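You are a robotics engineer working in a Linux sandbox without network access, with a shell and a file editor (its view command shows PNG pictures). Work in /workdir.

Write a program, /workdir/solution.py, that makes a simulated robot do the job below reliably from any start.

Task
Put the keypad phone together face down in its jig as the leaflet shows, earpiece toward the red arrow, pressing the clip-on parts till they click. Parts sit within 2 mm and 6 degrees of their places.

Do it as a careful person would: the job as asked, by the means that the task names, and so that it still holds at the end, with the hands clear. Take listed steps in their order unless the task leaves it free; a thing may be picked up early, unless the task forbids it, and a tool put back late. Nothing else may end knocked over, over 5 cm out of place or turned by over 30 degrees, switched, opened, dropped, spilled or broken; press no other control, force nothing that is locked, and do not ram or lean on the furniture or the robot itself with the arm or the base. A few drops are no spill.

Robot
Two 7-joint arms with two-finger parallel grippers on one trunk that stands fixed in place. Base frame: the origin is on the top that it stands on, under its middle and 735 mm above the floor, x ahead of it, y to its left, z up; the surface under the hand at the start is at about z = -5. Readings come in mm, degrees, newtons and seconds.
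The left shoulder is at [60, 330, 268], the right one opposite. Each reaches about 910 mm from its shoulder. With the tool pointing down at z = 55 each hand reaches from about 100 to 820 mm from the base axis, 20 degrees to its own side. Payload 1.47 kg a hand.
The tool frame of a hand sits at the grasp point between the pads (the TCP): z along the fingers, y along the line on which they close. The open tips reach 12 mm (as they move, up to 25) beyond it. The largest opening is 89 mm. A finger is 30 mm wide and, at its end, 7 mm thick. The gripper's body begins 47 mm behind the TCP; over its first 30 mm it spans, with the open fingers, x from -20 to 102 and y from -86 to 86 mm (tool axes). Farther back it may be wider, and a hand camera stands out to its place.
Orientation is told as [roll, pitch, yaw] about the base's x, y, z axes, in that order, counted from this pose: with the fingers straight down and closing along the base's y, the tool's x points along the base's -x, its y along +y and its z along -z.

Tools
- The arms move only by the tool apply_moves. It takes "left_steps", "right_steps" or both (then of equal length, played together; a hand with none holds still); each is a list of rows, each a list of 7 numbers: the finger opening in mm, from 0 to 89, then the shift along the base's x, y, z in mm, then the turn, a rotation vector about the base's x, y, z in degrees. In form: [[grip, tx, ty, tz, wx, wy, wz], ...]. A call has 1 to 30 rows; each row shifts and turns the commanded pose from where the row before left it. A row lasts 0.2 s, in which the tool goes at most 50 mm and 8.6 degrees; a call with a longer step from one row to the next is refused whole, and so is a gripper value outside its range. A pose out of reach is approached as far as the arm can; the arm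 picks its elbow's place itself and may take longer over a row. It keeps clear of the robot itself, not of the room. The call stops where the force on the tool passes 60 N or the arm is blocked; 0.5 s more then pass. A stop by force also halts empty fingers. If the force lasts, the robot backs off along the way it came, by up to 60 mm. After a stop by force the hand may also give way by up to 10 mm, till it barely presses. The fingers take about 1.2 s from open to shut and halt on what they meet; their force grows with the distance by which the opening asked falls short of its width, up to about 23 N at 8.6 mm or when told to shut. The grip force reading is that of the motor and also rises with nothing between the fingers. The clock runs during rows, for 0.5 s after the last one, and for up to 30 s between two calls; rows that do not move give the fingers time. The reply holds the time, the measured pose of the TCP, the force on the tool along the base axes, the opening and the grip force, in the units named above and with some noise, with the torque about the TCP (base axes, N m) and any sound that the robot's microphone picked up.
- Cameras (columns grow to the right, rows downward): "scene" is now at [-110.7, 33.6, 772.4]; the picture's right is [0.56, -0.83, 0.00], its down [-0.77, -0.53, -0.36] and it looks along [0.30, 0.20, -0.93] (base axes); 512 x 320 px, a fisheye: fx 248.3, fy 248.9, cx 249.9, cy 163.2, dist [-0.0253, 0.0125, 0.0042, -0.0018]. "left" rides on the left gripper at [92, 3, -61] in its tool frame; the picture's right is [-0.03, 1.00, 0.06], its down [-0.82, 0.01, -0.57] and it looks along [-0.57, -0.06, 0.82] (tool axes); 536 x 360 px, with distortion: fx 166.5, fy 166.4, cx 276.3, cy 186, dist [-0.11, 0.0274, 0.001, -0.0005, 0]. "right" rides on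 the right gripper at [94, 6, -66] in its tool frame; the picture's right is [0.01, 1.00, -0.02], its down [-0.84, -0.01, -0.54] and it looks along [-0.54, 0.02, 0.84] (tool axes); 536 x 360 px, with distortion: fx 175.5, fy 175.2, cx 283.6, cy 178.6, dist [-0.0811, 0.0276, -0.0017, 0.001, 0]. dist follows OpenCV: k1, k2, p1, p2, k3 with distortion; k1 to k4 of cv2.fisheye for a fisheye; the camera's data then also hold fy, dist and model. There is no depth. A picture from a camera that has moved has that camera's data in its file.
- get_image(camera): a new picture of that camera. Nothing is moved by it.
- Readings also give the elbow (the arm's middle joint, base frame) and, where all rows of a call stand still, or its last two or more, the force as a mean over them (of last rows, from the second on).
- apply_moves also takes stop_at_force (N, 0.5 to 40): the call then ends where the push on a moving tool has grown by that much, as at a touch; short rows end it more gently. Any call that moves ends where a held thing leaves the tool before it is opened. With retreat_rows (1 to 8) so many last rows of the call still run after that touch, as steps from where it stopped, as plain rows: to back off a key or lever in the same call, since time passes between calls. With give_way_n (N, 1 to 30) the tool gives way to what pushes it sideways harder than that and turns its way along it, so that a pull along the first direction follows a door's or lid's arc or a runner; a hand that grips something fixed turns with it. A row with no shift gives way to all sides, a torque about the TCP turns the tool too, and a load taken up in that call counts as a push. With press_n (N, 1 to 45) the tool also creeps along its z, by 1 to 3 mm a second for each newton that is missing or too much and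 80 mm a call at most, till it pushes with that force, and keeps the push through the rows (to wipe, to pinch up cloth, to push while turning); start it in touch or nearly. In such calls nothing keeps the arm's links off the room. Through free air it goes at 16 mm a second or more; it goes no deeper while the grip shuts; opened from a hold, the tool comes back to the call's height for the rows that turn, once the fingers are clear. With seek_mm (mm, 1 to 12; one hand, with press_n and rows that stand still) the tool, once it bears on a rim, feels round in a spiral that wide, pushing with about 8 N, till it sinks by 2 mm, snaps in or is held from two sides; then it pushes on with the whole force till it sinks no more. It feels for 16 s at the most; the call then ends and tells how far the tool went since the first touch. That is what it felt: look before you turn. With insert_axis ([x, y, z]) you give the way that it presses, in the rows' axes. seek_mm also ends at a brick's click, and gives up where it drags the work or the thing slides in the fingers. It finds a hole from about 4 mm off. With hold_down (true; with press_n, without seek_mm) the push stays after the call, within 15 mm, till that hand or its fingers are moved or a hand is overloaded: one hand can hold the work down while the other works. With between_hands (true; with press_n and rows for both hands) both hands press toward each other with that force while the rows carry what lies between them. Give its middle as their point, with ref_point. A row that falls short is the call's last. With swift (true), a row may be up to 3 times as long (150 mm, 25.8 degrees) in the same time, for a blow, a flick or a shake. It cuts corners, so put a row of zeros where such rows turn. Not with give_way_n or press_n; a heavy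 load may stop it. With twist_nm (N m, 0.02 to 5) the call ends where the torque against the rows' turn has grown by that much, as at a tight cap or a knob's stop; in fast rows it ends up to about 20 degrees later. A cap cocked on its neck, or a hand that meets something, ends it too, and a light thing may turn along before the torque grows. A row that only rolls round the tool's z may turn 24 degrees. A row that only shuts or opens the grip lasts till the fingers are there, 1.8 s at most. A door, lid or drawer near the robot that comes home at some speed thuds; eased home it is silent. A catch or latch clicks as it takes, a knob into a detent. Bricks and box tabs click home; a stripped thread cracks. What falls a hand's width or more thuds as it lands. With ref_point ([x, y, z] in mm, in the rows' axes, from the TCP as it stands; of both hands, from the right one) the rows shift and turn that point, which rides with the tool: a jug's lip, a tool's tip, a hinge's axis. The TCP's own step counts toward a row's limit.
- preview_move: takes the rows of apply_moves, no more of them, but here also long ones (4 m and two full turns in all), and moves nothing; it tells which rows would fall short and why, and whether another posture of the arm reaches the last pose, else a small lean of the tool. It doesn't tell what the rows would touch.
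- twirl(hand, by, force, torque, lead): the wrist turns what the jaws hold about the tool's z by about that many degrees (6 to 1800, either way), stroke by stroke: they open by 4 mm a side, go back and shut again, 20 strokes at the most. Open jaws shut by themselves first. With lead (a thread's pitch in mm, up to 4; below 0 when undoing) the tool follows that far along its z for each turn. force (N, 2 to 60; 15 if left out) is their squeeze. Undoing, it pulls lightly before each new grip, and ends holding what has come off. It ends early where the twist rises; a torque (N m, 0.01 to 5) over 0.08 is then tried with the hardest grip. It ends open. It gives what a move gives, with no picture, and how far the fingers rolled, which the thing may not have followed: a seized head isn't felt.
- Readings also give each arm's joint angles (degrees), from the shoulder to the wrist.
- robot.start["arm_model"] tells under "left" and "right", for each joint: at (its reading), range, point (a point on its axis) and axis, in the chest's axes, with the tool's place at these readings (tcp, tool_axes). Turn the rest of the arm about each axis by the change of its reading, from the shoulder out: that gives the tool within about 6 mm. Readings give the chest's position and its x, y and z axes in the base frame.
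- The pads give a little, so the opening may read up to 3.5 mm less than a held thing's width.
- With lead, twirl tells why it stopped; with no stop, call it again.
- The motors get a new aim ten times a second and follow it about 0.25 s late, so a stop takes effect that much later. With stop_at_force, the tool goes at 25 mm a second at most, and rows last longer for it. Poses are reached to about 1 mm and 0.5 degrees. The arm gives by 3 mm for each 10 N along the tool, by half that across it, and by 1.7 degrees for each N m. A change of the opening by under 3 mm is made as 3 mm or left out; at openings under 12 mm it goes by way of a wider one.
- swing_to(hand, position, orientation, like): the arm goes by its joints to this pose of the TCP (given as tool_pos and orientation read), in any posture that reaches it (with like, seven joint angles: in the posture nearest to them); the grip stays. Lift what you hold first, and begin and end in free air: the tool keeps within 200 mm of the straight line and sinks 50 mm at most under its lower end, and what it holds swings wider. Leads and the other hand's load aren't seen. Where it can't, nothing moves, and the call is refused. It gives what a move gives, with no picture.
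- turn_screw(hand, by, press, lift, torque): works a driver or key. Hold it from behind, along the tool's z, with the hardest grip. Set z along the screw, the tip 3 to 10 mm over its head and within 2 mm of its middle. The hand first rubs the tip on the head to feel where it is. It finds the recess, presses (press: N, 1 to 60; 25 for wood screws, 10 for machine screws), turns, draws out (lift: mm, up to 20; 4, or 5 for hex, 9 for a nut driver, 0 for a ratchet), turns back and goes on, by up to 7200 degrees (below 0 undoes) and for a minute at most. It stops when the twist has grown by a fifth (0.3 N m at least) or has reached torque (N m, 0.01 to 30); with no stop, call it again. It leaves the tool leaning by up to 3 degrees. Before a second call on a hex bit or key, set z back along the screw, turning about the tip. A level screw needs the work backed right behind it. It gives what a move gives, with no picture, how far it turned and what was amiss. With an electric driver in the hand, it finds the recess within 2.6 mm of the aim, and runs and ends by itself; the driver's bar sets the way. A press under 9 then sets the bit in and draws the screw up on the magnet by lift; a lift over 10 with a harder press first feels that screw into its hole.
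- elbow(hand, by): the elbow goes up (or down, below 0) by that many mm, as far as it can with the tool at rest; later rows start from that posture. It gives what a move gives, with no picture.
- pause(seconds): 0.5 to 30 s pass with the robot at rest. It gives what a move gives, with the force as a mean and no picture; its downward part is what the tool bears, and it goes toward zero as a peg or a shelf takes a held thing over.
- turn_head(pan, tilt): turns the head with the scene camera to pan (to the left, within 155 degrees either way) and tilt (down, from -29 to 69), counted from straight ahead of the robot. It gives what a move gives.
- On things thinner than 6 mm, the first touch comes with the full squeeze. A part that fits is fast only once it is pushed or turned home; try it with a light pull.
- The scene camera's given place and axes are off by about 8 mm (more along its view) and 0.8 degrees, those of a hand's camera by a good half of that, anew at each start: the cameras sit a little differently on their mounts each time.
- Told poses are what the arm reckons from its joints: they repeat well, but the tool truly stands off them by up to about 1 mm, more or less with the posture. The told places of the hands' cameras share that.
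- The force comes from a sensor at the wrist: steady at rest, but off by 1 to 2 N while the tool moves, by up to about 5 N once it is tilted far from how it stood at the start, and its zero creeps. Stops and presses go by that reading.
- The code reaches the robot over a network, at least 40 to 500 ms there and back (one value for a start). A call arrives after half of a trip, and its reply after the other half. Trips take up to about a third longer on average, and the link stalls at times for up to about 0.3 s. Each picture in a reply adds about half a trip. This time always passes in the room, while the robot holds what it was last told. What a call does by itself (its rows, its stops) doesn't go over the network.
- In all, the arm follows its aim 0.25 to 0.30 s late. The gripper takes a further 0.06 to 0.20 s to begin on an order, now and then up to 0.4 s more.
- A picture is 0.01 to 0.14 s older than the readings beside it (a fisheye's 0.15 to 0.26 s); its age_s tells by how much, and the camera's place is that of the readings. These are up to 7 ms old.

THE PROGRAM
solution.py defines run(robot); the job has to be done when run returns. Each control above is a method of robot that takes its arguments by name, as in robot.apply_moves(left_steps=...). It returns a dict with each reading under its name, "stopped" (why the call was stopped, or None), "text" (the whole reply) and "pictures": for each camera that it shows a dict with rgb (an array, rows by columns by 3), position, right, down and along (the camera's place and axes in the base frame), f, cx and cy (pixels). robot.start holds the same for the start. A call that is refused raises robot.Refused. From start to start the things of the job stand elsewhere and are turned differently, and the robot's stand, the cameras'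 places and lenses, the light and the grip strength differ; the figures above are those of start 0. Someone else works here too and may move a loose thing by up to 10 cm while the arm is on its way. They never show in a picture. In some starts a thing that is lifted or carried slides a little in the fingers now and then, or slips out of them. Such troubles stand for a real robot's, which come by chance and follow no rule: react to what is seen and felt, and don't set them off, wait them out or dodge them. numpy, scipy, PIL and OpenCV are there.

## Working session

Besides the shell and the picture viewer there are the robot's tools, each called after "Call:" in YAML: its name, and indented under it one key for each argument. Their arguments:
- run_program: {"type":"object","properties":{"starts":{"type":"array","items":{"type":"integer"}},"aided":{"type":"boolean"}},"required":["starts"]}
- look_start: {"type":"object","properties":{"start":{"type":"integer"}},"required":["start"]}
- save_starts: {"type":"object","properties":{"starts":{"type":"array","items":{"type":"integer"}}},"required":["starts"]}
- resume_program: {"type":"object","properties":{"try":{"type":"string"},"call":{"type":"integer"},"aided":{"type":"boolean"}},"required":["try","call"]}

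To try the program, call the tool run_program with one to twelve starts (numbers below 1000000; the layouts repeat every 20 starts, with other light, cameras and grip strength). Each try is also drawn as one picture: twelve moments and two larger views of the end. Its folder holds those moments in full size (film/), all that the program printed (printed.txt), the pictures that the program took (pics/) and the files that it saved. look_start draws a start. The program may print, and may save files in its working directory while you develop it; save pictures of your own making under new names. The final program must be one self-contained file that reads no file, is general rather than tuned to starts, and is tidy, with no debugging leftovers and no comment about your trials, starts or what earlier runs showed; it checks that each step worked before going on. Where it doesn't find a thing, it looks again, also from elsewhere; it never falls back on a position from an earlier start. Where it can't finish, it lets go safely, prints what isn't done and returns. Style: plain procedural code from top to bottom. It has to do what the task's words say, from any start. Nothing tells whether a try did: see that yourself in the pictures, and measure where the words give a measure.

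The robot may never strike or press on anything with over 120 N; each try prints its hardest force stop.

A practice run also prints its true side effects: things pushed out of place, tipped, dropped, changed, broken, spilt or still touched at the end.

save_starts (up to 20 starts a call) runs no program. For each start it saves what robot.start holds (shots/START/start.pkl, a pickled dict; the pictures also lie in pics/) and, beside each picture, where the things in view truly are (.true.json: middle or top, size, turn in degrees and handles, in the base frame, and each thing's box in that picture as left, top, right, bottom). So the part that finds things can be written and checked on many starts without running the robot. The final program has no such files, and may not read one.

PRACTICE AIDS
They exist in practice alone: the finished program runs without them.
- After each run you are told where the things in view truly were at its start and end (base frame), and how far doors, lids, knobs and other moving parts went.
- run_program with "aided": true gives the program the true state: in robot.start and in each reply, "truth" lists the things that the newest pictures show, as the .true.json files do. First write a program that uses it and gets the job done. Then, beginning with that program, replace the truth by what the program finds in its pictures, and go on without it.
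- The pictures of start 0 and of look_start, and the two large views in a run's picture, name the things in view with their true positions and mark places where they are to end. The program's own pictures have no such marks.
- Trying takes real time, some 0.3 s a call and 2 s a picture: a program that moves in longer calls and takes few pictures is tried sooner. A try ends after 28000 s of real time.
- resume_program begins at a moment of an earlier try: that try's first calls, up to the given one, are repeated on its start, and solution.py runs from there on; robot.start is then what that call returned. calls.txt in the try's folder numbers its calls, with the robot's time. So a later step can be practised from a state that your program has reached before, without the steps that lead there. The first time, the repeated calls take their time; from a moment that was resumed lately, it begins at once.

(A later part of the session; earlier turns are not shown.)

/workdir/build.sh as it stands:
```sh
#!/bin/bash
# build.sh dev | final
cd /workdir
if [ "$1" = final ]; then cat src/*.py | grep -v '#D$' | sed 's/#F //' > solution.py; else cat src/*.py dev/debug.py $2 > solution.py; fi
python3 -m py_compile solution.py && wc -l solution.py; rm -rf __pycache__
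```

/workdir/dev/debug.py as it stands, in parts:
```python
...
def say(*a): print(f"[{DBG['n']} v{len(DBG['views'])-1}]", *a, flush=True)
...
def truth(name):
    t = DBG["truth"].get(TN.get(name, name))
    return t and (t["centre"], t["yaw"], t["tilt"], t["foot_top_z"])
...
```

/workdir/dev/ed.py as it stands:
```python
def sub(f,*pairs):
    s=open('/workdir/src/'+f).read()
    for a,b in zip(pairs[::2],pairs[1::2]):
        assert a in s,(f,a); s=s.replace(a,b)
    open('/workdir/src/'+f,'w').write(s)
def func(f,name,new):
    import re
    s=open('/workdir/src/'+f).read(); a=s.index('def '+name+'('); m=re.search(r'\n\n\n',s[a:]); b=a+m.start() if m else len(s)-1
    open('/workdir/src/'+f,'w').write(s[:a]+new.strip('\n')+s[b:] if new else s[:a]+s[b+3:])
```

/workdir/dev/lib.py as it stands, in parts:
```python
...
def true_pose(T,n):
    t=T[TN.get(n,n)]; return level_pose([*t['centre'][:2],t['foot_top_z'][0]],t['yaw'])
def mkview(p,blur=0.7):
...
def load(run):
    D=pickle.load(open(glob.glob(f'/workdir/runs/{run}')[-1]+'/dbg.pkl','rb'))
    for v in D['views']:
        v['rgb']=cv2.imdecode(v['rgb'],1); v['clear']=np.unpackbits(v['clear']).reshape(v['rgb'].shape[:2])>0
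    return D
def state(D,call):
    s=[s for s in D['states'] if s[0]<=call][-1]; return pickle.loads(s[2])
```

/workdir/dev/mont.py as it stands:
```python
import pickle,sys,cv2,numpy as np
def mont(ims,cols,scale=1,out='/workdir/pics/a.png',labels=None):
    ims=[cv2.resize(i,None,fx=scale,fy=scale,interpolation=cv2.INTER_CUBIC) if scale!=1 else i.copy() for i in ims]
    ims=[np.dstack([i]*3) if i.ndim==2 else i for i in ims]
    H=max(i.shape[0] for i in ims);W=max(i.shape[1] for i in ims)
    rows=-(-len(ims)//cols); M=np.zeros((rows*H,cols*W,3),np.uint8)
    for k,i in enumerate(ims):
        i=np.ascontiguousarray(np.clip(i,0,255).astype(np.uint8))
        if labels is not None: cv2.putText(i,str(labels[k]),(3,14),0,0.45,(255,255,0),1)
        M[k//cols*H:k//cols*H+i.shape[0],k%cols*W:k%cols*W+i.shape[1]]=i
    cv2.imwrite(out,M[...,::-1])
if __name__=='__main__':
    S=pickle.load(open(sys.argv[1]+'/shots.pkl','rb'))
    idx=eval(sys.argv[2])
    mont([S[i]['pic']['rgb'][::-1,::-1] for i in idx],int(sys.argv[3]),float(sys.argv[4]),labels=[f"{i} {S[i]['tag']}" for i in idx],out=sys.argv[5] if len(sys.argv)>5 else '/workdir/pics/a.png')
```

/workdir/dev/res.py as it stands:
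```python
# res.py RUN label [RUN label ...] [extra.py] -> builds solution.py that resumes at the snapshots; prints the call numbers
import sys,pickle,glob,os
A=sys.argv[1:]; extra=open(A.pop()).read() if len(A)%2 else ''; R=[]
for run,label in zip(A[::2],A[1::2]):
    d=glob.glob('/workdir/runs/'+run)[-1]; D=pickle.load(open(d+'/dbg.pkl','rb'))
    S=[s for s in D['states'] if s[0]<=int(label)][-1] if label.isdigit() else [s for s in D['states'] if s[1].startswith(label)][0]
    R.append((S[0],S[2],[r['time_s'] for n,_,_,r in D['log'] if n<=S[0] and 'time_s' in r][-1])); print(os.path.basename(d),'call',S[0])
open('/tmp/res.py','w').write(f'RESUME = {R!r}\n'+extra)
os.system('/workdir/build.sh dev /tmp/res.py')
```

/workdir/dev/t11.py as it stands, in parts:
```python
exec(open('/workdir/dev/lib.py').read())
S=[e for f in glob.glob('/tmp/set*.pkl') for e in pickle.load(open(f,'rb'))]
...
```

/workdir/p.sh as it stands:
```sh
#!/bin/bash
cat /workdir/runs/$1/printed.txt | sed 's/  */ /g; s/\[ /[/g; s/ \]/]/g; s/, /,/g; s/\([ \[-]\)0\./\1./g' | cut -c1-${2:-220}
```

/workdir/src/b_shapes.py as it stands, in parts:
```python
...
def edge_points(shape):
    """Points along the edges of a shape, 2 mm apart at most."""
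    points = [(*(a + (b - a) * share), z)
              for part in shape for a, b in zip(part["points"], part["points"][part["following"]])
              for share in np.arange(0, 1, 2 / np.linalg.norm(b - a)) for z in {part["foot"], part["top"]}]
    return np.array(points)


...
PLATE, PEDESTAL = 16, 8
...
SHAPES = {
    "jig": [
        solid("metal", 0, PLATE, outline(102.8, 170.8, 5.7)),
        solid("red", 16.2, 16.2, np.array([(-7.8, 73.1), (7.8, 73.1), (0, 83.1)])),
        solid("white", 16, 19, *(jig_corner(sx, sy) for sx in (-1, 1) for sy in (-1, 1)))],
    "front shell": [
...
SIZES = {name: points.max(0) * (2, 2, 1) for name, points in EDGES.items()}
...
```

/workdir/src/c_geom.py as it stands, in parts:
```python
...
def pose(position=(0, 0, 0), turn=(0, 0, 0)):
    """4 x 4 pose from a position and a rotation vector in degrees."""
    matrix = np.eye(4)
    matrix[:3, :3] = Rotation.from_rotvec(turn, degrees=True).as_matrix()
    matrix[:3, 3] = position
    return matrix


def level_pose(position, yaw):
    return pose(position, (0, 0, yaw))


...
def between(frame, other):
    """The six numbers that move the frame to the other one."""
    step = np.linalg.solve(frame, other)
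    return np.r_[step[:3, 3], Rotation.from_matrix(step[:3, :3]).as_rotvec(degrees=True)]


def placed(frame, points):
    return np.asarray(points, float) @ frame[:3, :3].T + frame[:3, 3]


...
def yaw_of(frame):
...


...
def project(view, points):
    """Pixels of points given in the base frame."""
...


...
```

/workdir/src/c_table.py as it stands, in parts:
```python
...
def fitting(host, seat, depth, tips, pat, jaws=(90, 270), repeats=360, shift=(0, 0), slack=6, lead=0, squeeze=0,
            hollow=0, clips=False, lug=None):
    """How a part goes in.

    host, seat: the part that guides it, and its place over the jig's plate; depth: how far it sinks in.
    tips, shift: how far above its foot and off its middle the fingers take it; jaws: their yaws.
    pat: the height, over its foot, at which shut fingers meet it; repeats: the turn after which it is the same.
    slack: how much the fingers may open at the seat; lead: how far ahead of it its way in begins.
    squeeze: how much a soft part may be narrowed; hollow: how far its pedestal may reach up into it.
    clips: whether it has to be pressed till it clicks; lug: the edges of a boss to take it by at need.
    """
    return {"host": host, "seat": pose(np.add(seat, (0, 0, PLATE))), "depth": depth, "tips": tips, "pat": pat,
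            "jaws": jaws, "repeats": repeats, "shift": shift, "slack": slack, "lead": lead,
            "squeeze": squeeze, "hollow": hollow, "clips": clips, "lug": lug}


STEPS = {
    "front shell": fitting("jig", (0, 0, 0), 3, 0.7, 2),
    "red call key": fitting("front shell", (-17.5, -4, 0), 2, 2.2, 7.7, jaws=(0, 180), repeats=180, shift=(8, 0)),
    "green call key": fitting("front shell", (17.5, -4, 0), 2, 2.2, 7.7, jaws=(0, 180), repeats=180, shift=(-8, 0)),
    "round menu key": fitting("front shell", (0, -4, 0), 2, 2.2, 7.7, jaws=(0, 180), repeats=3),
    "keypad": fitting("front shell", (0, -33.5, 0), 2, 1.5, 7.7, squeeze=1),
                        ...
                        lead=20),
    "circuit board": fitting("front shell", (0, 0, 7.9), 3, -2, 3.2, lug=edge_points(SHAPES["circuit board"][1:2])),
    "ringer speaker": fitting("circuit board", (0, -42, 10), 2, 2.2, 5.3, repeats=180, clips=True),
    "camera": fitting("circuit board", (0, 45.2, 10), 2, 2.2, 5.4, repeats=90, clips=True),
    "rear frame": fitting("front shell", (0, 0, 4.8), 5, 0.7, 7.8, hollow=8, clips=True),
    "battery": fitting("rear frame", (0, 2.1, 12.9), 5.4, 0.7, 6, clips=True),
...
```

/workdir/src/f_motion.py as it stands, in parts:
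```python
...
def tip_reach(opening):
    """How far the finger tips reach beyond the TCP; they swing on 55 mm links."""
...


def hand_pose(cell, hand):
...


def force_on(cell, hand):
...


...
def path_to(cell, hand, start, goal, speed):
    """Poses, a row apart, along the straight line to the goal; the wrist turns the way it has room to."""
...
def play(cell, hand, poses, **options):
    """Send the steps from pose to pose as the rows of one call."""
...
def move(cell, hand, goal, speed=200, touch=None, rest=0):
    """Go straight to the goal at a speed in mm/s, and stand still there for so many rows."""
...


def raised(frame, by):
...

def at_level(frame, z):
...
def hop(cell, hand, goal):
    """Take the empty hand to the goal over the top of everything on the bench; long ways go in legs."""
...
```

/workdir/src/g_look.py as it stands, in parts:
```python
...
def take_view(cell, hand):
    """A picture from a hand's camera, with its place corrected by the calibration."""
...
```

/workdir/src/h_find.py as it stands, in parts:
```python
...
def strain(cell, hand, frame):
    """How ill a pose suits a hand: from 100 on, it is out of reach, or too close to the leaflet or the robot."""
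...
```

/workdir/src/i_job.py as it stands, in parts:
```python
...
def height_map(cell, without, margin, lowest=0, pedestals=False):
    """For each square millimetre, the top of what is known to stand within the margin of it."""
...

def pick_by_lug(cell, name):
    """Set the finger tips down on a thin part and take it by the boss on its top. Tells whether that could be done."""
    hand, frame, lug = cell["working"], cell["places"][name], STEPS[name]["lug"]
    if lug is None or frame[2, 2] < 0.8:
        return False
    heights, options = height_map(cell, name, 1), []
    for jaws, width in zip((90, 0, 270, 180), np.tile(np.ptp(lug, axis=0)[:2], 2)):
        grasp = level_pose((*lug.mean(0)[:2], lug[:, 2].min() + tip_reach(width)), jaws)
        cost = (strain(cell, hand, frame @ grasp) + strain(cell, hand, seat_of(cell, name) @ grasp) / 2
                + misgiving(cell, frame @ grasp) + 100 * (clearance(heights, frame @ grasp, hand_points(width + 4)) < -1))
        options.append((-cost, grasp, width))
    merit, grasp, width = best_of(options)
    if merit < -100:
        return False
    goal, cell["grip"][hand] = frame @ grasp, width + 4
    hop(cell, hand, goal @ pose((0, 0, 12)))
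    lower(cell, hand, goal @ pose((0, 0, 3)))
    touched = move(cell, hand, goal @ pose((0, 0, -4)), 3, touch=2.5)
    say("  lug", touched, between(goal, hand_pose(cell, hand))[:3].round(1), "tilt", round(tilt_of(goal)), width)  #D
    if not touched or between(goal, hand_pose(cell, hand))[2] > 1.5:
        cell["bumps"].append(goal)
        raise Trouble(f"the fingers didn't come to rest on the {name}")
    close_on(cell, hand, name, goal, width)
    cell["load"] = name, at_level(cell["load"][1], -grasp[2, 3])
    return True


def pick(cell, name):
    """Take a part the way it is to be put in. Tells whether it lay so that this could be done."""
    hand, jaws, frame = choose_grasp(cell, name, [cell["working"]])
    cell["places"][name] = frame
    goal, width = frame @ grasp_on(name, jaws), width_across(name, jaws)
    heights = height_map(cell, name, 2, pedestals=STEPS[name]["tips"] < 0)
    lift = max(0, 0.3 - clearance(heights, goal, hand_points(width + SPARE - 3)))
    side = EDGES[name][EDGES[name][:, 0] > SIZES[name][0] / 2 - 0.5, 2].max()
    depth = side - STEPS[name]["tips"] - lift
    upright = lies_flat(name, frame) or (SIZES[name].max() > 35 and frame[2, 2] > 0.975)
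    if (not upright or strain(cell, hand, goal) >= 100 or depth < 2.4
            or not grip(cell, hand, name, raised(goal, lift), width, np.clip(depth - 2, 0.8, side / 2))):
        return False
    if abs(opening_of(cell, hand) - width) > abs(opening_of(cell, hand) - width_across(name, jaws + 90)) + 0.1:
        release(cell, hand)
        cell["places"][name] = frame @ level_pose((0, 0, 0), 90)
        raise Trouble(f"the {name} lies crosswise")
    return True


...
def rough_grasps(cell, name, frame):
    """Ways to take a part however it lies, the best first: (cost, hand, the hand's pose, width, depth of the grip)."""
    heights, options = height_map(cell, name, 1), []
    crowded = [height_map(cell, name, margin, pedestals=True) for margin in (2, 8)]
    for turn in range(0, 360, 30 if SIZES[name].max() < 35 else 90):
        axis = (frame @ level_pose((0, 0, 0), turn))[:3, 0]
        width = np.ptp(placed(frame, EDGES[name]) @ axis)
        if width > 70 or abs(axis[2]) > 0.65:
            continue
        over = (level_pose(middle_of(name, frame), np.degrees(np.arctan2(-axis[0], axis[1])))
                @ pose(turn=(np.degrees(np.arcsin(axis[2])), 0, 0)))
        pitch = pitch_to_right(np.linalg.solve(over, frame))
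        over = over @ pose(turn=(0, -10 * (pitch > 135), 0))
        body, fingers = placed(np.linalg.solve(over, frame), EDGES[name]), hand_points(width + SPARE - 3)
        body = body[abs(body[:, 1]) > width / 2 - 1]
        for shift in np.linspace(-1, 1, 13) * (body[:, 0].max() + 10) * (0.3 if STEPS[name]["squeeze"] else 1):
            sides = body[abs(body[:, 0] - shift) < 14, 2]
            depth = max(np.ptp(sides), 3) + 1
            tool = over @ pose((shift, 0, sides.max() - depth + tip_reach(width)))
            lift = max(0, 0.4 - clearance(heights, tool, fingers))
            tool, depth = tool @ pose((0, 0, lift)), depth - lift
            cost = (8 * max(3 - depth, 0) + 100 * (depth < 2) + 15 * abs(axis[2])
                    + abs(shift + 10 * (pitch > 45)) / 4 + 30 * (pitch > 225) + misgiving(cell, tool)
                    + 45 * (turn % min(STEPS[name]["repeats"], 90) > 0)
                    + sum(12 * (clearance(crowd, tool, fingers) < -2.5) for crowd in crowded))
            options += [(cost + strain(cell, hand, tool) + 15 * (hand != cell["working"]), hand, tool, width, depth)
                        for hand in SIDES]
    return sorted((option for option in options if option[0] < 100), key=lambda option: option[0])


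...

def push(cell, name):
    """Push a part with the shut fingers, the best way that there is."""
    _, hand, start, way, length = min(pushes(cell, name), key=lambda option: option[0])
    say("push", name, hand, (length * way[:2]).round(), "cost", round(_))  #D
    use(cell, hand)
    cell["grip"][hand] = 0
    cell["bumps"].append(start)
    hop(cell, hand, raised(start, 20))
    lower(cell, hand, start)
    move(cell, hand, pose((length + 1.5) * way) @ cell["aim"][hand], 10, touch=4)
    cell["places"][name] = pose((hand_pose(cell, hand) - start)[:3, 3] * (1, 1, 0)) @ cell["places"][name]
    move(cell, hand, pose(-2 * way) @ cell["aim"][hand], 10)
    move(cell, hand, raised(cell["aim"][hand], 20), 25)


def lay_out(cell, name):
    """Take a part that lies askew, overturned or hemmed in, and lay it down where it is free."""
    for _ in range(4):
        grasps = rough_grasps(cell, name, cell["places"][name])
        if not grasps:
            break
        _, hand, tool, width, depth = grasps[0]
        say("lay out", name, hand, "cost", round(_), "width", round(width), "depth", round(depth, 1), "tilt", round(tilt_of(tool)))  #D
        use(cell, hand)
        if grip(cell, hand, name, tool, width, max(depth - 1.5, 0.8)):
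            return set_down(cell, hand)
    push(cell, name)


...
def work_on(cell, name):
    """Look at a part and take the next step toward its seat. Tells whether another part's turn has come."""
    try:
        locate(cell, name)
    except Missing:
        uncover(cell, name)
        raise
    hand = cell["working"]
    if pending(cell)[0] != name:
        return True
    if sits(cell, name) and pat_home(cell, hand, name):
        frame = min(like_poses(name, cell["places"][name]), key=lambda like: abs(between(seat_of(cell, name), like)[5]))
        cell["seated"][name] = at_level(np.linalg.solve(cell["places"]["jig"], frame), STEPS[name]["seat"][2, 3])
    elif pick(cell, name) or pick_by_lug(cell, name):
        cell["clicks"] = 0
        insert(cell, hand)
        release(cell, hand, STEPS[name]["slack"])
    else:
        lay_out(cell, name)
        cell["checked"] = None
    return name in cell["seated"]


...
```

```bash
cd /workdir; ./p.sh '035*' 130 | grep -v -E "near|check" | head -30
```

```text
[639 v-1] == circuit board
[660 v3] locate circuit board left .88 [.6 -.2 1.1 .6 14.4 14.] foot 7.01 
[666 v5] locate circuit board left .83 [.6 -.3 1.1 .6 14.3 14.] foot 7.04 
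[671 v5] lug True [.4 .4 -.3] tilt 14 48.0
[673 v5] grip left 37.6 [-.8 .2 2.2] 6.0
circuit board: the fingers didn't close on the circuit board
[686 v9] locate circuit board left .83 [.8 .3 1.4 .8 14.9 14.] foot 7.17 
[694 v9] lug True [-.5 .2 -.4] tilt 15 48.0
[696 v9] grip left 37.2 [-1.7 -.1 2.2] 5.0
circuit board: the fingers didn't close on the circuit board
[709 v13] locate circuit board left .83 [1.1 -.2 1.2 -.1 15.6 15.] foot 6.93 
[717 v13] lug True [-.6 -.7 -.6] tilt 16 48.0
[719 v13] grip left 37.2 [-1.4 -.8 2.] 6.0
circuit board: the fingers didn't close on the circuit board
[732 v17] locate circuit board left .83 [1. -.4 1.4 -. 15.9 15.] foot 7.23 
[740 v17] lug True [-.5 .6 -.4] tilt 16 48.0
[742 v17] grip left 38.0 [-1.6 .2 2.] 5.0
circuit board: the fingers didn't close on the circuit board
[755 v21] locate circuit board left .83 [.9 .5 1.5 -. 16.1 16.] foot 7.46 
[763 v21] lug True [-.8 .5 -.4] tilt 16 48.0
[765 v21] grip left 37.2 [-2.2 -.3 2.3] 6.0
circuit board: the fingers didn't close on the circuit board
[778 v25] locate circuit board left .82 [.7 .2 1.1 -. 15.2 15.] foot 6.99 
[786 v25] lug True [-.1 .5 -.3] tilt 15 48.0
[788 v25] grip left 37.6 [-1.4 .1 2.1] 5.0
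circuit board: the fingers didn't close on the circuit board
[801 v29] locate circuit board left .82 [1.1 .4 1.7 .2 16.1 15.] foot 7.62 
[809 v29] lug True [.4 .5 -.9] tilt 16 48.0
[811 v29] grip left 37.2 [-1. . 1.8] 6.0
circuit board: the fingers didn't close on the circuit board
```

```bash
cd /workdir; python3 - <<'E'
exec(open('/workdir/dev/lib.py').read())
for d in sorted(glob.glob('runs/026*')+glob.glob('runs/030*')):
    D=pickle.load(open(d+'/dbg.pkl','rb')); T=D['views'][22]['truth']; J=true_pose(T,'jig'); Ji=np.linalg.inv(J)
    b=T['keypad phone parts board']
    print(d[-2:],J[:2,3],round(yaw_of(J)),'board',placed(Ji,b['centre'])[:2].round(),b['size'],np.subtract(b['foot_top_z'],J[2,3]),*[f"{n[:4]}{placed(Ji,true_pose(T,n)[:3,3])[:2].round()}".replace('.','') for n in ('front shell','circuit board','camera','rear frame')])
E
N=500 G=1.4 python3 - <<'E'
exec(open('/workdir/dev/lib.py').read())
D=load('030_start50'); V=D['views']
im=np.hstack([V[i]['rgb'][::-1,::-1] for i in (128,170)])
cv2.imwrite('pics/a.png',np.clip(im[...,::-1]*1.4,0,255).astype(np.uint8))
E
```

```text
43 [342.  11.] -96 board [0. 5.] [700.0, 300.0, 23.0] [-8. 15.] fron[-105  -37] circ[110 -36] came[105  79] rear[199 -41]
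47 [288.   7.] -92 board [-0.  5.] [700.0, 300.0, 23.0] [-8. 15.] fron[-128  -31] circ[108 -36] came[104  78] rear[196 -29]
54 [279.  26.] -90 board [0. 5.] [700.0, 300.0, 23.0] [-8. 15.] fron[-111  -27] circ[118 -40] came[103  85] rear[199 -23]
56 [301.   4.] -92 board [-0.  5.] [700.0, 300.0, 23.0] [-8. 15.] fron[-100  -28] circ[109 -42] came[103  78] rear[288 -41]
58 [366. -49.] -92 board [-0.  5.] [700.0, 300.0, 23.0] [-8. 15.] fron[-110  -20] circ[116 -40] came[104  81] rear[110 -33]
59 [366. -21.] -84 board [-0.  5.] [700.0, 300.0, 23.0] [-8. 15.] fron[-109  -26] circ[118 -39] came[103  80] rear[200 -39]
44 [315.  23.] -87 board [0. 5.] [700.0, 300.0, 23.0] [-8. 15.] fron[-116  -34] circ[107 -42] came[107  77] rear[200 -42]
45 [300.   8.] -88 board [0. 5.] [700.0, 300.0, 23.0] [-8. 15.] fron[-99 -31] circ[116 -42] came[106  79] rear[201 -42]
46 [321. -12.] -85 board [0. 5.] [700.0, 300.0, 23.0] [-8. 15.] fron[-123  -46] circ[113 -42] came[105  80] rear[200 -41]
48 [287.  -7.] -92 board [-0.  5.] [700.0, 300.0, 23.0] [-8. 15.] fron[-104  -43] circ[116 -41] came[106  81] rear[205 -25]
49 [340.  21.] -93 board [-0.  5.] [700.0, 300.0, 23.0] [-8. 15.] fron[-99 -18] circ[108 -40] came[105  79] rear[199 -42]
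50 [333. -43.] -94 board [-0.  5.] [700.0, 300.0, 23.0] [-8. 15.] fron[-124  -51] circ[112 -34] came[108  79] rear[200 -65]
```

View /workdir/pics/a.png

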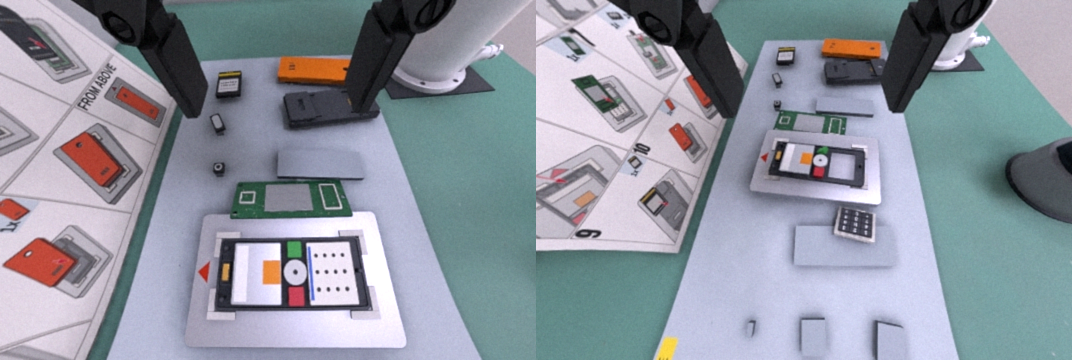

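```bash
cd /workdir; python3 - <<'E'
exec(open('/workdir/dev/lib.py').read())
ims=[]
for run,ids in (('030_start50',(128,170)),('032_start45',(68,71))):
    D=load(run); V=D['views']
    for i in ids:
        cell=state(D,V[i]['call']) if run[2]=='2' else state(D,120); im=np.clip(V[i]['rgb']*1.4,0,255).astype(np.uint8)
        for n,P in cell['pedestals'].items():
            px=project(V[i],P)
            if np.abs(px-(268,180)).max()<300: cv2.polylines(im,[cv2.convexHull(px.astype(np.int32))],True,(255,0,0),1)
        ims.append(im[::-1,::-1])
cv2.imwrite('pics/a.png',np.vstack([np.hstack(ims[:2]),np.hstack(ims[2:])])[...,::-1])
E
```

```text
(no output)
```

View /workdir/pics/a.png

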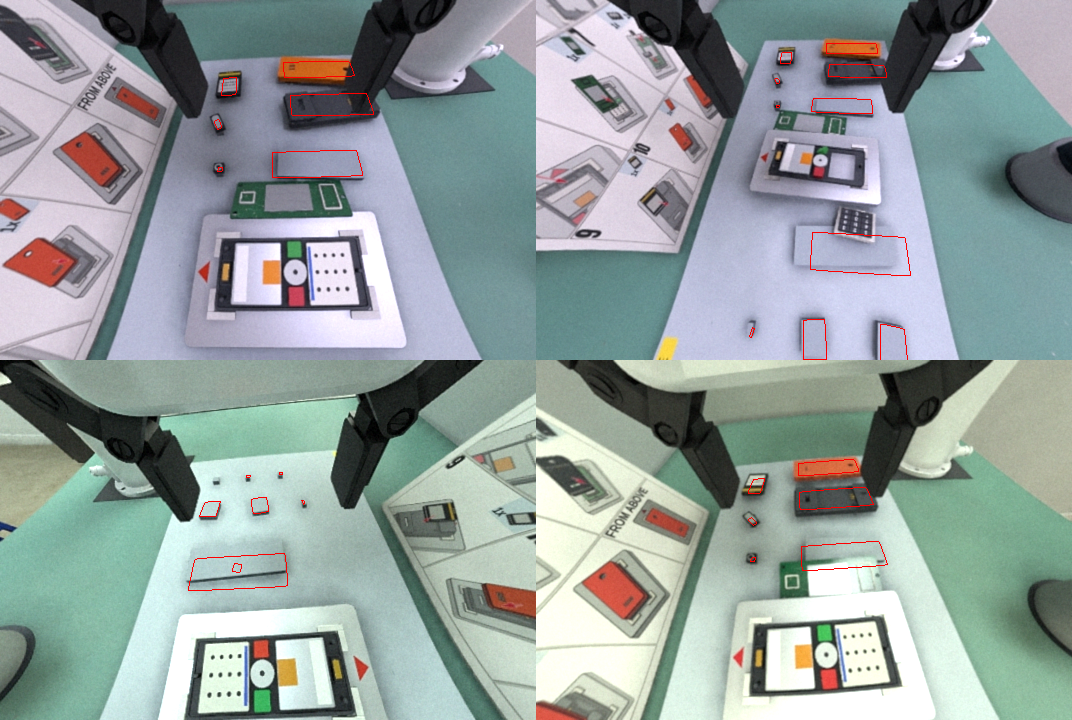

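```bash
cd /workdir; cat > /tmp/e.py <<'E'
exec(open('/workdir/dev/ed.py').read())
sub('c_table.py','lug=edge_points(SHAPES["circuit board"][1:2]))','thin=True)','lug: the edges of a boss to take it by at need','thin: whether it can only be taken while it lies flat',
'lug=None','thin=False','"lug": lug','"thin": thin','3, 0.7, 2),','3, 0.7, 2, thin=True),')
func('i_job.py','pick_by_lug','')
sub('i_job.py',' or pick_by_lug(cell, name)','',
'''def lay_out(''','''def slide_back(cell, name):
    """Drag a thin part toward its pedestal under the shut fingers.

    Where it juts over the jig they bear on that edge, which levers the other one up onto the pedestal.
    """
    hand, frame, jig, width = cell["working"], cell["places"][name], cell["places"]["jig"], SIZES[name][0]
    home = cell["pedestals"][name].mean(0)
    outward = jig[:3, 0] * np.sign(jig[:3, 0] @ (home - jig[:3, 3]))
    inner, spot, outer = sorted(placed(frame, np.outer((-0.5, 0, 0.5), (width, 0, 0))), key=lambda edge: edge @ outward)
    jut, shift = (SIZES["jig"][0] / 2 - (inner - jig[:3, 3]) @ outward) / frame[2, 2], (home - spot) * (1, 1, 0)
    if -3 < jut < width - 39 and outer[2] < cell["floor"] + PEDESTAL / 2:
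        shift = (jut - width + 35) * outward
    elif jut > 8:
        spot, shift = inner + 7 * outward, (jut - 3) * outward
    shift *= min(1, 28 / np.linalg.norm(shift))
    say("slide", name, "jut", round(jut), np.linalg.solve(jig[:3, :3], shift)[:2].round())  #D
    over = min((level_pose(spot + (0, 0, 15 + tip_reach(0)), yaw_of(frame) + jaws) for jaws in (90, 270)),
               key=lambda tool: strain(cell, hand, tool))
    cell["grip"][hand] = 0
    cell["handled"].add(name)
    hop(cell, hand, over)
    move(cell, hand, at_level(over, cell["floor"] + tip_reach(0)), 6, touch=3)
    start = cell["aim"][hand]
    play(cell, hand, [start] * 4 + path_to(cell, hand, start, pose(shift) @ start, 6), press_n=4)
    say("  slid", between(start, cell["aim"][hand])[:3].round(1), force_on(cell, hand), cell["reading"]["stopped"] or "")  #D
    cell["places"][name] = pose(shift) @ frame
    move(cell, hand, raised(cell["aim"][hand], 20), 15)


def lay_out(''','''    push(cell, name)
''','''    if STEPS[name]["thin"] and name in cell["pedestals"]:
        slide_back(cell, name)
    else:
        push(cell, name)
''','heights, options = height_map(cell, name, 1), []\n    crowded','heights, options = height_map(cell, name, 1, pedestals=STEPS[name]["thin"]), []\n    crowded',
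'max(depth - 1.5, 0.8)','max(depth - 1.5 - STEPS[name]["thin"], 0.8)','100 * (depth < 2)','100 * (depth < 2 + 0.4 * STEPS[name]["thin"])',
'pedestals=STEPS[name]["tips"] < 0','pedestals=STEPS[name]["thin"]')
E
python3 /tmp/e.py; echo 'DBG["last"]="circuit board"
_persist=persist
def persist(cell,label,attempts,*a): cell["handled"].add("circuit board"); return _persist(cell,label,min(attempts,8),*a)' > /tmp/x.py; python3 dev/res.py 030_start45 639 030_start50 702 /tmp/x.py
```

```text
1698 solution.py
030_start45 call 639
030_start50 call 697
```

Call:
resume_program:
  try: "030_start50"
  call: 697
  aided: true

```text
start 50: the program ran to its end; ended at 1427 s after 196 calls; force stops 0; side effects: none; picture: runs/036_start50/film.png
truly, at the start (base frame, mm): front shell middle [291.0, 84.0, 20.0], turned -113.0 degrees; display middle [269.0, 167.0, 18.0], turned -100.0 degrees; keypad middle [344.0, 161.0, 18.0], turned -89.0 degrees; round menu key middle [274.0, 238.0, 18.0], turned -94.0 degrees; green call key middle [329.0, 233.0, 18.0], turned -94.0 degrees; red call key middle [384.0, 229.0, 18.0], turned -94.0 degrees; earpiece middle [406.0, 157.0, 17.0], turned -106.0 degrees; green circuit board middle [291.0, -152.0, 16.0], turned -78.0 degrees; camera middle [404.0, -156.0, 17.0], turned 87.0 degrees; ringer speaker middle [411.0, -227.0, 17.0], turned -69.0 degrees; rear frame middle [254.0, -238.0, 21.0], turned 93.0 degrees; small battery middle [399.0, -308.0, 17.0], turned 179.0 degrees; orange back cover middle [254.0, -323.0, 19.0], turned 79.0 degrees; phone jig middle [333.0, -43.0, 16.0], turned -94.0 degrees; keypad phone parts board middle [338.0, -43.0, 10.0], turned -94.0 degrees; keypad phone leaflet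 middle [593.0, -118.0, 122.0], turned -94.0 degrees
truly, at the end (base frame, mm): front shell middle [334.0, -43.0, 28.0], turned -94.0 degrees; display middle [362.0, -45.0, 26.0], turned -94.0 degrees; keypad middle [301.0, -40.0, 26.0], turned -94.0 degrees; round menu key middle [330.0, -43.0, 26.0], turned -155.0 degrees; green call key middle [329.0, -60.0, 26.0], turned -94.0 degrees; red call key middle [331.0, -25.0, 26.0], turned 86.0 degrees; earpiece middle [389.0, -47.0, 27.0], turned -95.0 degrees; green circuit board middle [322.0, -111.0, 17.0], turned -94.0 degrees; camera middle [404.0, -156.0, 17.0], turned 87.0 degrees; ringer speaker middle [411.0, -227.0, 17.0], turned -69.0 degrees; rear frame middle [254.0, -238.0, 21.0], turned 93.0 degrees; small battery middle [399.0, -308.0, 17.0], turned 179.0 degrees; orange back cover middle [254.0, -323.0, 19.0], turned 79.0 degrees; label feeder middle [300.0, 748.0, 34.0], turned -64.0 degrees
                                                                                                                                                                                                                                                                                                                                                                                                                                                                                                                                                                                                                                                                                                                                                                                                                                                                                                                                                                                                                                                                                                                                                                                                                                                                                                                                                                                                                                                                          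                                                                                                                                                                                                                                                                                                                                                                                                                                                                                                                                                                                                                                                                                                                                                                                                                                                                                                                                                                                                                                                                                                real 409 cpu 120 views 44
```

```bash
cd /workdir; ./p.sh '036*' 130 | grep -v -E "near|check" | head -36
```

```text
[697 v-1] == circuit board
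[711 v3] locate circuit board right .17 [-15.8 73.2 12.1 178.7 2.5 22.] foot 20.73 jig .77 [-.1 . . .]
[715 v5] locate circuit board right .11 [37.2 64.5 4.3 -90.4 5.5 22.] foot 12.92 jig .71 [. -.1 . .1]
[737 v11] survey circuit .88,
[751 v15] locate circuit board left .8 [-.2 .1 .2 -.5 21.8 22.] foot 9.24 
[751 v15] slide circuit board jut 6 [-9. -.]
[756 v15] slid [-.4 -5.6 1.] [-.6 -4.4 5.3] 
[769 v19] locate circuit board left .79 [.5 .3 .6 -.4 21.7 22.] foot 9.57 
[769 v19] slide circuit board jut 6 [-9. -.]
[774 v19] slid [-.3 -6. 1.] [-.7 -4. 4.5] 
[787 v23] locate circuit board left .8 [.2 .4 .4 -.3 21.7 22.] foot 9.49 
[787 v23] slide circuit board jut 6 [-9. -.]
[792 v23] slid [-.1 -4.9 .7] [-1. -4.4 5.] 
[805 v27] locate circuit board left .8 [-. .5 .8 -.4 21.7 22.] foot 9.7 
[805 v27] slide circuit board jut 6 [-9. .]
[810 v27] slid [-.4 -5.4 1.2] [-.4 -4.4 5.] 
[823 v31] locate circuit board left .8 [.1 .5 .6 -.3 21.7 22.] foot 9.45 
[823 v31] slide circuit board jut 6 [-9. .]
[828 v31] slid [-.6 -5.5 1.2] [-.1 -3.9 4.7] 
[841 v35] locate circuit board left .79 [-.3 .5 .6 -.4 21.9 22.] foot 9.67 
[841 v35] slide circuit board jut 6 [-9. -.]
[846 v35] slid [.1 -6.4 1.6] [-.9 -4.1 4.4] 
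[859 v39] locate circuit board left .8 [.2 -.3 .3 -.4 21.7 22.] foot 9.42 
[859 v39] slide circuit board jut 6 [-9. .]
[864 v39] slid [-.4 -5.7 1.] [-.3 -4.6 5.2] 
[877 v43] locate circuit board left .8 [-.5 -.1 .5 -.3 21.9 22.] foot 9.48 
[877 v43] slide circuit board jut 6 [-9. .]
[882 v43] slid [.3 -5.8 1.4] [-.2 -4.2 4.7] 
Giving up (circuit board: no success in 8 attempts).
Not put in: circuit board,ringer speaker,camera,rear frame,battery,back cover
[883 v43] == parking
 real 409 cpu 120 views 44
```

```bash
cd /workdir; cat > /tmp/x2.py <<'E'
_play = play
def tr(cell, hand, what):
    take_view(cell, hand); t = truth("circuit board"); say(what, hand_pose(cell, hand)[:3, 3], force_on(cell, hand), t[:3], truth("jig")[0])
def play(cell, hand, poses, **o):
    if "press_n" not in o: return _play(cell, hand, poses, **o)
    tr(cell, hand, "touch")
    way = (poses[-1] - poses[0])[:3, 3]; way /= np.linalg.norm(way)
    for d, n in [(way, 4), (way, 2), (-way, 2), (np.cross(way, (0, 0, 1)), 2), (-np.cross(way, (0, 0, 1)), 4)]:
        s = cell["aim"][hand]
        _play(cell, hand, [s] * 3 + path_to(cell, hand, s, pose(8 * d) @ s, 6) + [pose(8 * d) @ s] * 2, press_n=n); tr(cell, hand, "wiped")
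    move(cell, hand, raised(cell["aim"][hand], 20), 15); tr(cell, hand, "up")
    raise ValueError
E
python3 dev/res.py 036_start50 760 /tmp/x2.py
```

```text
1707 solution.py
036_start50 call 757
```

Call:
resume_program:
  try: "036_start50"
  call: 757
  aided: true

```text
start 50: the program ran to its end; ended at 1235 s after 29 calls; force stops 0; side effects: the hand isn't clear of kp board; picture: runs/037_start50/film.png
truly, at the start (base frame, mm): front shell middle [291.0, 84.0, 20.0], turned -113.0 degrees; display middle [269.0, 167.0, 18.0], turned -100.0 degrees; keypad middle [344.0, 161.0, 18.0], turned -89.0 degrees; round menu key middle [274.0, 238.0, 18.0], turned -94.0 degrees; green call key middle [329.0, 233.0, 18.0], turned -94.0 degrees; red call key middle [384.0, 229.0, 18.0], turned -94.0 degrees; earpiece middle [406.0, 157.0, 17.0], turned -106.0 degrees; green circuit board middle [291.0, -152.0, 16.0], turned -78.0 degrees; camera middle [404.0, -156.0, 17.0], turned 87.0 degrees; ringer speaker middle [411.0, -227.0, 17.0], turned -69.0 degrees; rear frame middle [254.0, -238.0, 21.0], turned 93.0 degrees; small battery middle [399.0, -308.0, 17.0], turned 179.0 degrees; orange back cover middle [254.0, -323.0, 19.0], turned 79.0 degrees; phone jig middle [333.0, -43.0, 16.0], turned -94.0 degrees; keypad phone parts board middle [338.0, -43.0, 10.0], turned -94.0 degrees; keypad phone leaflet middle [593.0, -118.0, 122.0], turned -94.0 degrees
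truly, at the end (base frame, mm): front shell middle [334.0, -43.0, 28.0], turned -94.0 degrees; display middle [362.0, -45.0, 26.0], turned -94.0 degrees; keypad middle [301.0, -40.0, 26.0], turned -94.0 degrees; round menu key middle [330.0, -43.0, 26.0], turned -155.0 degrees; green call key middle [329.0, -60.0, 26.0], turned -94.0 degrees; red call key middle [331.0, -26.0, 26.0], turned 86.0 degrees; earpiece middle [389.0, -47.0, 27.0], turned -95.0 degrees; green circuit board middle [326.0, -109.0, 18.0], turned -94.0 degrees; camera middle [404.0, -156.0, 17.0], turned 87.0 degrees; ringer speaker middle [411.0, -227.0, 17.0], turned -69.0 degrees; rear frame middle [254.0, -238.0, 21.0], turned 93.0 degrees; small battery middle [399.0, -308.0, 17.0], turned 179.0 degrees; orange back cover middle [254.0, -323.0, 19.0], turned 79.0 degrees; phone jig middle [333.0, -43.0, 16.0], turned -94.0 degrees; keypad phone parts board middle [338.0, -43.0, 10.0], turned -94.0 degrees; keypad phone leaflet middle [593.0, -118.0, 122.0], turned -94.0 degrees
                                                                                                                                                                                                                                                                                                                                                                                                                                                                                                                                                                                                                                                                                                                                                                                                                                                                                                                                                                                                                                                                                                                                                                                                                                                                                                                                                                            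                                                                                                                                                                                                                                                                                                                                                                                                                                                                                                                                                                                                                                                                                                                                                                                                                                                                                                                                                                                                                                                                                                                                                                                                real 77 cpu 11 views 11
```

```bash
cd /workdir; ./p.sh '037*' 150 | grep -E "touch|wiped|up|slide"
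```

```text
[769 v3] slide circuit board jut 6 [-9. .]
[774 v4] touch [324.4 -110.8 45.3] [-.2 -.5 .5] ([325.0,-112.0,17.0],-94.0,22) [333.0,-43.0,16.0]
[776 v5] wiped [325.6 -106.4 46.1] [-1. -3.8 4.6] ([326.0,-107.0,18.0],-94.0,25) [333.0,-43.0,16.0]
[778 v6] wiped [325.9 -96.4 49.9] [-.6 -2.2 3.4] ([327.0,-98.0,24.0],-94.0,10) [333.0,-43.0,16.0]
[780 v7] wiped [325.2 -102.9 48.] [-.4 -.4 1.9] ([326.0,-109.0,18.0],-94.0,23) [333.0,-43.0,16.0]
[782 v8] wiped [333. -103.8 47.7] [-.7 -1. 2.2] ([333.0,-110.0,18.0],-94.0,23) [333.0,-43.0,16.0]
[784 v9] wiped [326.6 -103.4 47.3] [.1 -1.1 4.9] ([327.0,-110.0,18.0],-94.0,23) [333.0,-43.0,16.0]
[786 v10] up [325.4 -102.8 65.7] [-.2 -.3 -.2] ([326.0,-109.0,18.0],-94.0,24) [333.0,-43.0,16.0]
 slide_back(cell,name)
 File "solution.py",line 1428,in slide_back
```

```bash
cd /workdir; cat > /tmp/e.py <<'E'
exec(open('/workdir/dev/ed.py').read())
func('i_job.py','slide_back','''
def slide_back(cell, name):
    """Drag a thin part toward its pedestal under the shut fingers.

    Where it juts over the jig they bear on that edge, which levers the other one up onto the pedestal.
    """
    hand, frame, jig, width = cell["working"], cell["places"][name], cell["places"]["jig"], SIZES[name][0]
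    home = cell["pedestals"][name].mean(0)
    outward = jig[:3, 0] * np.sign(jig[:3, 0] @ (home - jig[:3, 3]))
    inner, spot, outer = sorted(placed(frame, np.outer((-0.5, 0, 0.5), (width, 0, 0))), key=lambda edge: edge @ outward)
    jut, way = (SIZES["jig"][0] / 2 - (inner - jig[:3, 3]) @ outward) / frame[2, 2], (home - spot) * (1, 1, 0)
    stops = [way * min(1, 28 / np.linalg.norm(way))]
    if jut > (1 if outer[2] < cell["floor"] + PEDESTAL - 2 else 8):
        spot, stops = inner + 6 * outward, [-4 * outward, min(jut - 2, 45) * outward]
    say("slide", name, "jut", round(jut), np.linalg.solve(jig[:3, :3], stops[-1])[:2].round())  #D
    over = min((level_pose(spot + (0, 0, 15 + tip_reach(0)), yaw_of(frame) + jaws) for jaws in (90, 270)),
               key=lambda tool: strain(cell, hand, tool))
    cell["grip"][hand], cell["places"][name] = 0, pose(stops[-1]) @ frame
    cell["handled"].add(name)
    hop(cell, hand, over)
    move(cell, hand, at_level(over, cell["floor"] + tip_reach(0)), 6, touch=3)
    start = cell["aim"][hand]
    for stop in stops:
        path = path_to(cell, hand, cell["aim"][hand], at_level(pose(stop) @ start, cell["aim"][hand][2, 3]), 10)[:26]
        play(cell, hand, [cell["aim"][hand]] * 3 + path + path[-1:] * 2, press_n=3)
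        say("  slid", between(start, cell["aim"][hand])[:3].round(1), force_on(cell, hand), cell["reading"]["stopped"] or "")  #D
    move(cell, hand, raised(cell["aim"][hand], 20), 15)
''')
E
python3 /tmp/e.py; python3 dev/res.py 036_start50 760 /tmp/x.py
```

```text
1697 solution.py
036_start50 call 757
```

Call:
resume_program:
  try: "036_start50"
  call: 757
  aided: true

```text
start 50: the program ran to its end; ended at 1822 s after 324 calls; force stops 0; side effects: none; picture: runs/038_start50/film.png
truly, at the start (base frame, mm): front shell middle [291.0, 84.0, 20.0], turned -113.0 degrees; display middle [269.0, 167.0, 18.0], turned -100.0 degrees; keypad middle [344.0, 161.0, 18.0], turned -89.0 degrees; round menu key middle [274.0, 238.0, 18.0], turned -94.0 degrees; green call key middle [329.0, 233.0, 18.0], turned -94.0 degrees; red call key middle [384.0, 229.0, 18.0], turned -94.0 degrees; earpiece middle [406.0, 157.0, 17.0], turned -106.0 degrees; green circuit board middle [291.0, -152.0, 16.0], turned -78.0 degrees; camera middle [404.0, -156.0, 17.0], turned 87.0 degrees; ringer speaker middle [411.0, -227.0, 17.0], turned -69.0 degrees; rear frame middle [254.0, -238.0, 21.0], turned 93.0 degrees; small battery middle [399.0, -308.0, 17.0], turned 179.0 degrees; orange back cover middle [254.0, -323.0, 19.0], turned 79.0 degrees; phone jig middle [333.0, -43.0, 16.0], turned -94.0 degrees; keypad phone parts board middle [338.0, -43.0, 10.0], turned -94.0 degrees; keypad phone leaflet middle [593.0, -118.0, 122.0], turned -94.0 degrees
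truly, at the end (base frame, mm): front shell middle [334.0, -39.0, 28.0], turned -97.0 degrees; display middle [362.0, -43.0, 26.0], turned -97.0 degrees; keypad middle [301.0, -35.0, 26.0], turned -97.0 degrees; round menu key middle [330.0, -39.0, 26.0], turned -157.0 degrees; green call key middle [328.0, -56.0, 26.0], turned -97.0 degrees; red call key middle [333.0, -21.0, 26.0], turned 83.0 degrees; earpiece middle [389.0, -46.0, 27.0], turned -97.0 degrees; green circuit board middle [319.0, -110.0, 17.0], turned -96.0 degrees; camera middle [404.0, -156.0, 17.0], turned 87.0 degrees; ringer speaker middle [411.0, -227.0, 17.0], turned -69.0 degrees; rear frame middle [254.0, -239.0, 21.0], turned 93.0 degrees; small battery middle [399.0, -308.0, 17.0], turned 179.0 degrees; orange back cover middle [254.0, -323.0, 19.0], turned 79.0 degrees; label feeder middle [300.0, 748.0, 34.0], turned -64.0 degrees
                                                                                                                                                                                                                                                                                                                                                                                                                                                                                                                                                                                                                                                                                                                                                                                                                                                                                                                                                                                                                                                                                                                                                                                                                                                                                                                                                                                                                                                                                                                               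                                                                                                                                                                                                                                                                                                                                                                                                                                                                                                                                                                                                                                                                                                                                                                                                                                                                                                                                                                                                                                           real 778 cpu 230 views 74
```

```bash
cd /workdir; ./p.sh '038*' 130 | grep -v -E "near|check" | head -36
```

```text
[757 v-1] == circuit board
[769 v3] locate circuit board left .81 [.1 .3 .4 -.4 21.6 22.] foot 9.33 
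[769 v3] slide circuit board jut 6 [4. -.]
[774 v3] slid [.3 -4.2 -.7] [-.6 -1. 2.7] 
[775 v3] slid [.5 3.3 -1.6] [-.7 .9 3.1] 
[788 v7] locate circuit board left .79 [-.1 .4 .1 .4 20.3 21.] foot 8.98 
[788 v7] slide circuit board jut 5 [3. -.]
[793 v7] slid [.2 -2.8 -.1] [-.7 -1.5 3.] 
[794 v7] slid [.2 2.3 -1.5] [-.6 -.6 1.8] 
[807 v11] locate circuit board left .8 [-.5 .2 -.2 -.3 19.8 20.] foot 8.72 
[807 v11] slide circuit board jut 2 [. -.]
[812 v11] slid [.3 -4.3 .1] [-.7 -1.7 2.4] 
[813 v11] slid [-.6 -.2 -.4] [-.1 .1 2.8] 
[826 v15] locate circuit board left .8 [-.3 .2 .6 -.1 18.8 19.] foot 8.47 
[826 v15] slide circuit board jut 0 [23. -16.]
[831 v15] slid [13.1 19.3 -5.6] [4.3 6.3 2.8] 
[844 v19] locate circuit board left .84 [.1 .2 .6 -.1 19.2 19.] foot 8.69 
[850 v21] locate circuit board left .81 [.2 .2 .7 -.1 19.5 19.] foot 8.77 
[850 v21] slide circuit board jut 0 [23. -16.]
[855 v21] slid [12. 18.1 -6.4] [4.8 6.2 3.] 
The keypad seems to have left its seat.
[868 v25] locate circuit board left .83 [.1 .4 .4 .2 19.2 19.] foot 8.42 
[874 v27] locate circuit board left .81 [.1 .4 .5 .2 19.4 19.] foot 8.59 
[874 v27] == keypad
[878 v29] locate keypad left .9 [-.2 -. .5 .6 .2 .] foot 16.11 jig .83 [. .1 .2 .1]
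[878 v29] sits? [-.39 -.2 . -. . .07]
[885 v29] pat [-.4 -.5 -.3]
[886 v29] == circuit board
[893 v31] locate circuit board left .8 [. .6 .2 .1 19.1 19.] foot 8.03 
[893 v31] slide circuit board jut 1 [23. -15.]
[898 v31] slid [11.9 19.1 -6.5] [4.7 8.3 3.8] 
[911 v35] locate circuit board left .85 [-.4 -.2 .7 .4 19.3 19.] foot 8.9 
[917 v37] locate circuit board left .8 [-.3 -.3 .5 .3 19.4 19.] foot 8.67 
[917 v37] slide circuit board jut 1 [24. -15.]
[922 v37] slid [15.8 24.6 -5.3] [-.1 1.3 2.9] 
[935 v41] locate circuit board left .84 [.4 -.2 .7 .3 19.4 19.] foot 8.78 
```

```bash
cd /workdir; cat > /tmp/e.py <<'E'
exec(open('/workdir/dev/ed.py').read())
sub('i_job.py','''    stops = [way * min(1, 28 / np.linalg.norm(way))]
    if jut > (1 if outer[2] < cell["floor"] + PEDESTAL - 2 else 8):
        spot, stops = inner + 6 * outward, [-4 * outward, min(jut - 2, 45) * outward]
''','''    stops, sunk = [way * min(1, 28 / np.linalg.norm(way))], outer[2] < cell["floor"] + PEDESTAL - 2
    if jut > (3 if sunk else 8):
        spot, stops = inner + 4 * (jut > 15) * outward, [-4 * outward, min(jut - 2.5, 45) * outward]
    elif sunk and jut > -4:
        stops = [-10 * outward]
''')
E
python3 /tmp/e.py; python3 dev/res.py 036_start50 760 /tmp/x.py
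```

```text
1699 solution.py
036_start50 call 757
```

Call:
resume_program:
  try: "036_start50"
  call: 757
  aided: true

```text
start 50: the program ran to its end; ended at 1459 s after 164 calls; force stops 0; side effects: none; picture: runs/039_start50/film.png
truly, at the start (base frame, mm): front shell middle [291.0, 84.0, 20.0], turned -113.0 degrees; display middle [269.0, 167.0, 18.0], turned -100.0 degrees; keypad middle [344.0, 161.0, 18.0], turned -89.0 degrees; round menu key middle [274.0, 238.0, 18.0], turned -94.0 degrees; green call key middle [329.0, 233.0, 18.0], turned -94.0 degrees; red call key middle [384.0, 229.0, 18.0], turned -94.0 degrees; earpiece middle [406.0, 157.0, 17.0], turned -106.0 degrees; green circuit board middle [291.0, -152.0, 16.0], turned -78.0 degrees; camera middle [404.0, -156.0, 17.0], turned 87.0 degrees; ringer speaker middle [411.0, -227.0, 17.0], turned -69.0 degrees; rear frame middle [254.0, -238.0, 21.0], turned 93.0 degrees; small battery middle [399.0, -308.0, 17.0], turned 179.0 degrees; orange back cover middle [254.0, -323.0, 19.0], turned 79.0 degrees; phone jig middle [333.0, -43.0, 16.0], turned -94.0 degrees; keypad phone parts board middle [338.0, -43.0, 10.0], turned -94.0 degrees; keypad phone leaflet middle [593.0, -118.0, 122.0], turned -94.0 degrees
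truly, at the end (base frame, mm): front shell middle [334.0, -43.0, 28.0], turned -94.0 degrees; display middle [362.0, -45.0, 26.0], turned -94.0 degrees; green circuit board middle [334.0, -43.0, 32.0], turned -94.0 degrees; camera middle [404.0, -156.0, 17.0], turned 87.0 degrees; ringer speaker middle [411.0, -227.0, 17.0], turned -69.0 degrees; rear frame middle [254.0, -238.0, 21.0], turned 93.0 degrees; small battery middle [399.0, -308.0, 17.0], turned 179.0 degrees; orange back cover middle [254.0, -323.0, 19.0], turned 79.0 degrees; label feeder middle [300.0, 748.0, 34.0], turned -64.0 degrees
                                                                                                                                                                                                                                                                                                                                                                                                                                                                                                                                                                                                                                                                                                                                                                                                                                                                                                                                                                                                                                                                                                                                                                                                                                                                                                                                                                                                                                                                                                                                                                                                                                                                                                                                                                                                                                                          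                                                                                                                                                                                                                                                                                                                                                                                                                                                                                                                                                                                                                                                                                                                 real 300 cpu 58 views 27
```

```bash
cd /workdir; ./p.sh '039*' 130 | grep -v -E "near|check" | head -30
```

```text
[757 v-1] == circuit board
[769 v3] locate circuit board left .8 [.2 .3 .2 -.4 21.8 22.] foot 8.97 
[769 v3] slide circuit board jut 6 [4. -.]
[774 v3] slid [.1 -3.5 -1.1] [-.5 -1.2 3.6] 
[775 v3] slid [.2 2.6 -1.5] [-.4 .1 2.6] 
[788 v7] locate circuit board left .81 [.3 -.2 .5 .3 21.9 22.] foot 9.39 
[788 v7] slide circuit board jut 6 [3. .]
[793 v7] slid [1. -4.3 -2.] [-.6 -.4 .7] 
[794 v7] slid [-1.7 3.5 -2.1] [-.4 -.2 2.8] 
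[807 v11] locate circuit board left .79 [-.4 .5 .4 -.3 9.6 10.] foot 12.36 
[807 v11] lay out circuit board left cost 27 width 50 depth 2.4 tilt 10
circuit board: stopped in row 1 (left hand): the held thing left the tool; the commanded pose is now the measured one
[826 v15] locate circuit board left .79 [-.5 -.1 -.4 -.1 10.3 10.] foot 12.49 
[826 v15] lay out circuit board left cost 24 width 50 depth 2.8 tilt 10
[836 v15] grip left 49.9 [-.1 .2 .3] 1.0
[836 v15] set down circuit board [112. .] pitch 0 cost -6
circuit board: the part is caught
[850 v19] locate circuit board left .78 [-.1 . -.4 -.2 10.5 11.] foot 12.4 
[850 v19] lay out circuit board left cost 25 width 50 depth 2.7 tilt 10
[856 v19] grip left 49.9 [.2 -.6 .5] 2.0
[856 v19] set down circuit board [112. -69.] pitch 0 cost 2
[881 v23] locate circuit board left .89 [.3 -.3 .3 .4 . .] foot 8.24 
[889 v23] grip left 49.9 [-.3 -.1 .1] 1.0
[893 v24] sight jig .83 [-. -.1 .4 .1] held [-.3 -.2 .1 .1 -.1 .] [.82 .83] [-. .4 .5 .3 .1 .]
[895 v24] dab [. .] [-.4 .1 -.1 -.3] 1.4
[906 v26] locate circuit board left .82 [.2 -.1 .1 -.1 .2 .] foot 24.06 jig .86 [-.1 -. -.5 -.1]
[906 v26] sits? [.33 .76 -. -. . .32]
[910 v26] pat [-.3 -.5 .3]
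Not put in: ringer speaker,camera,rear frame,battery,back cover
[911 v26] == parking
```

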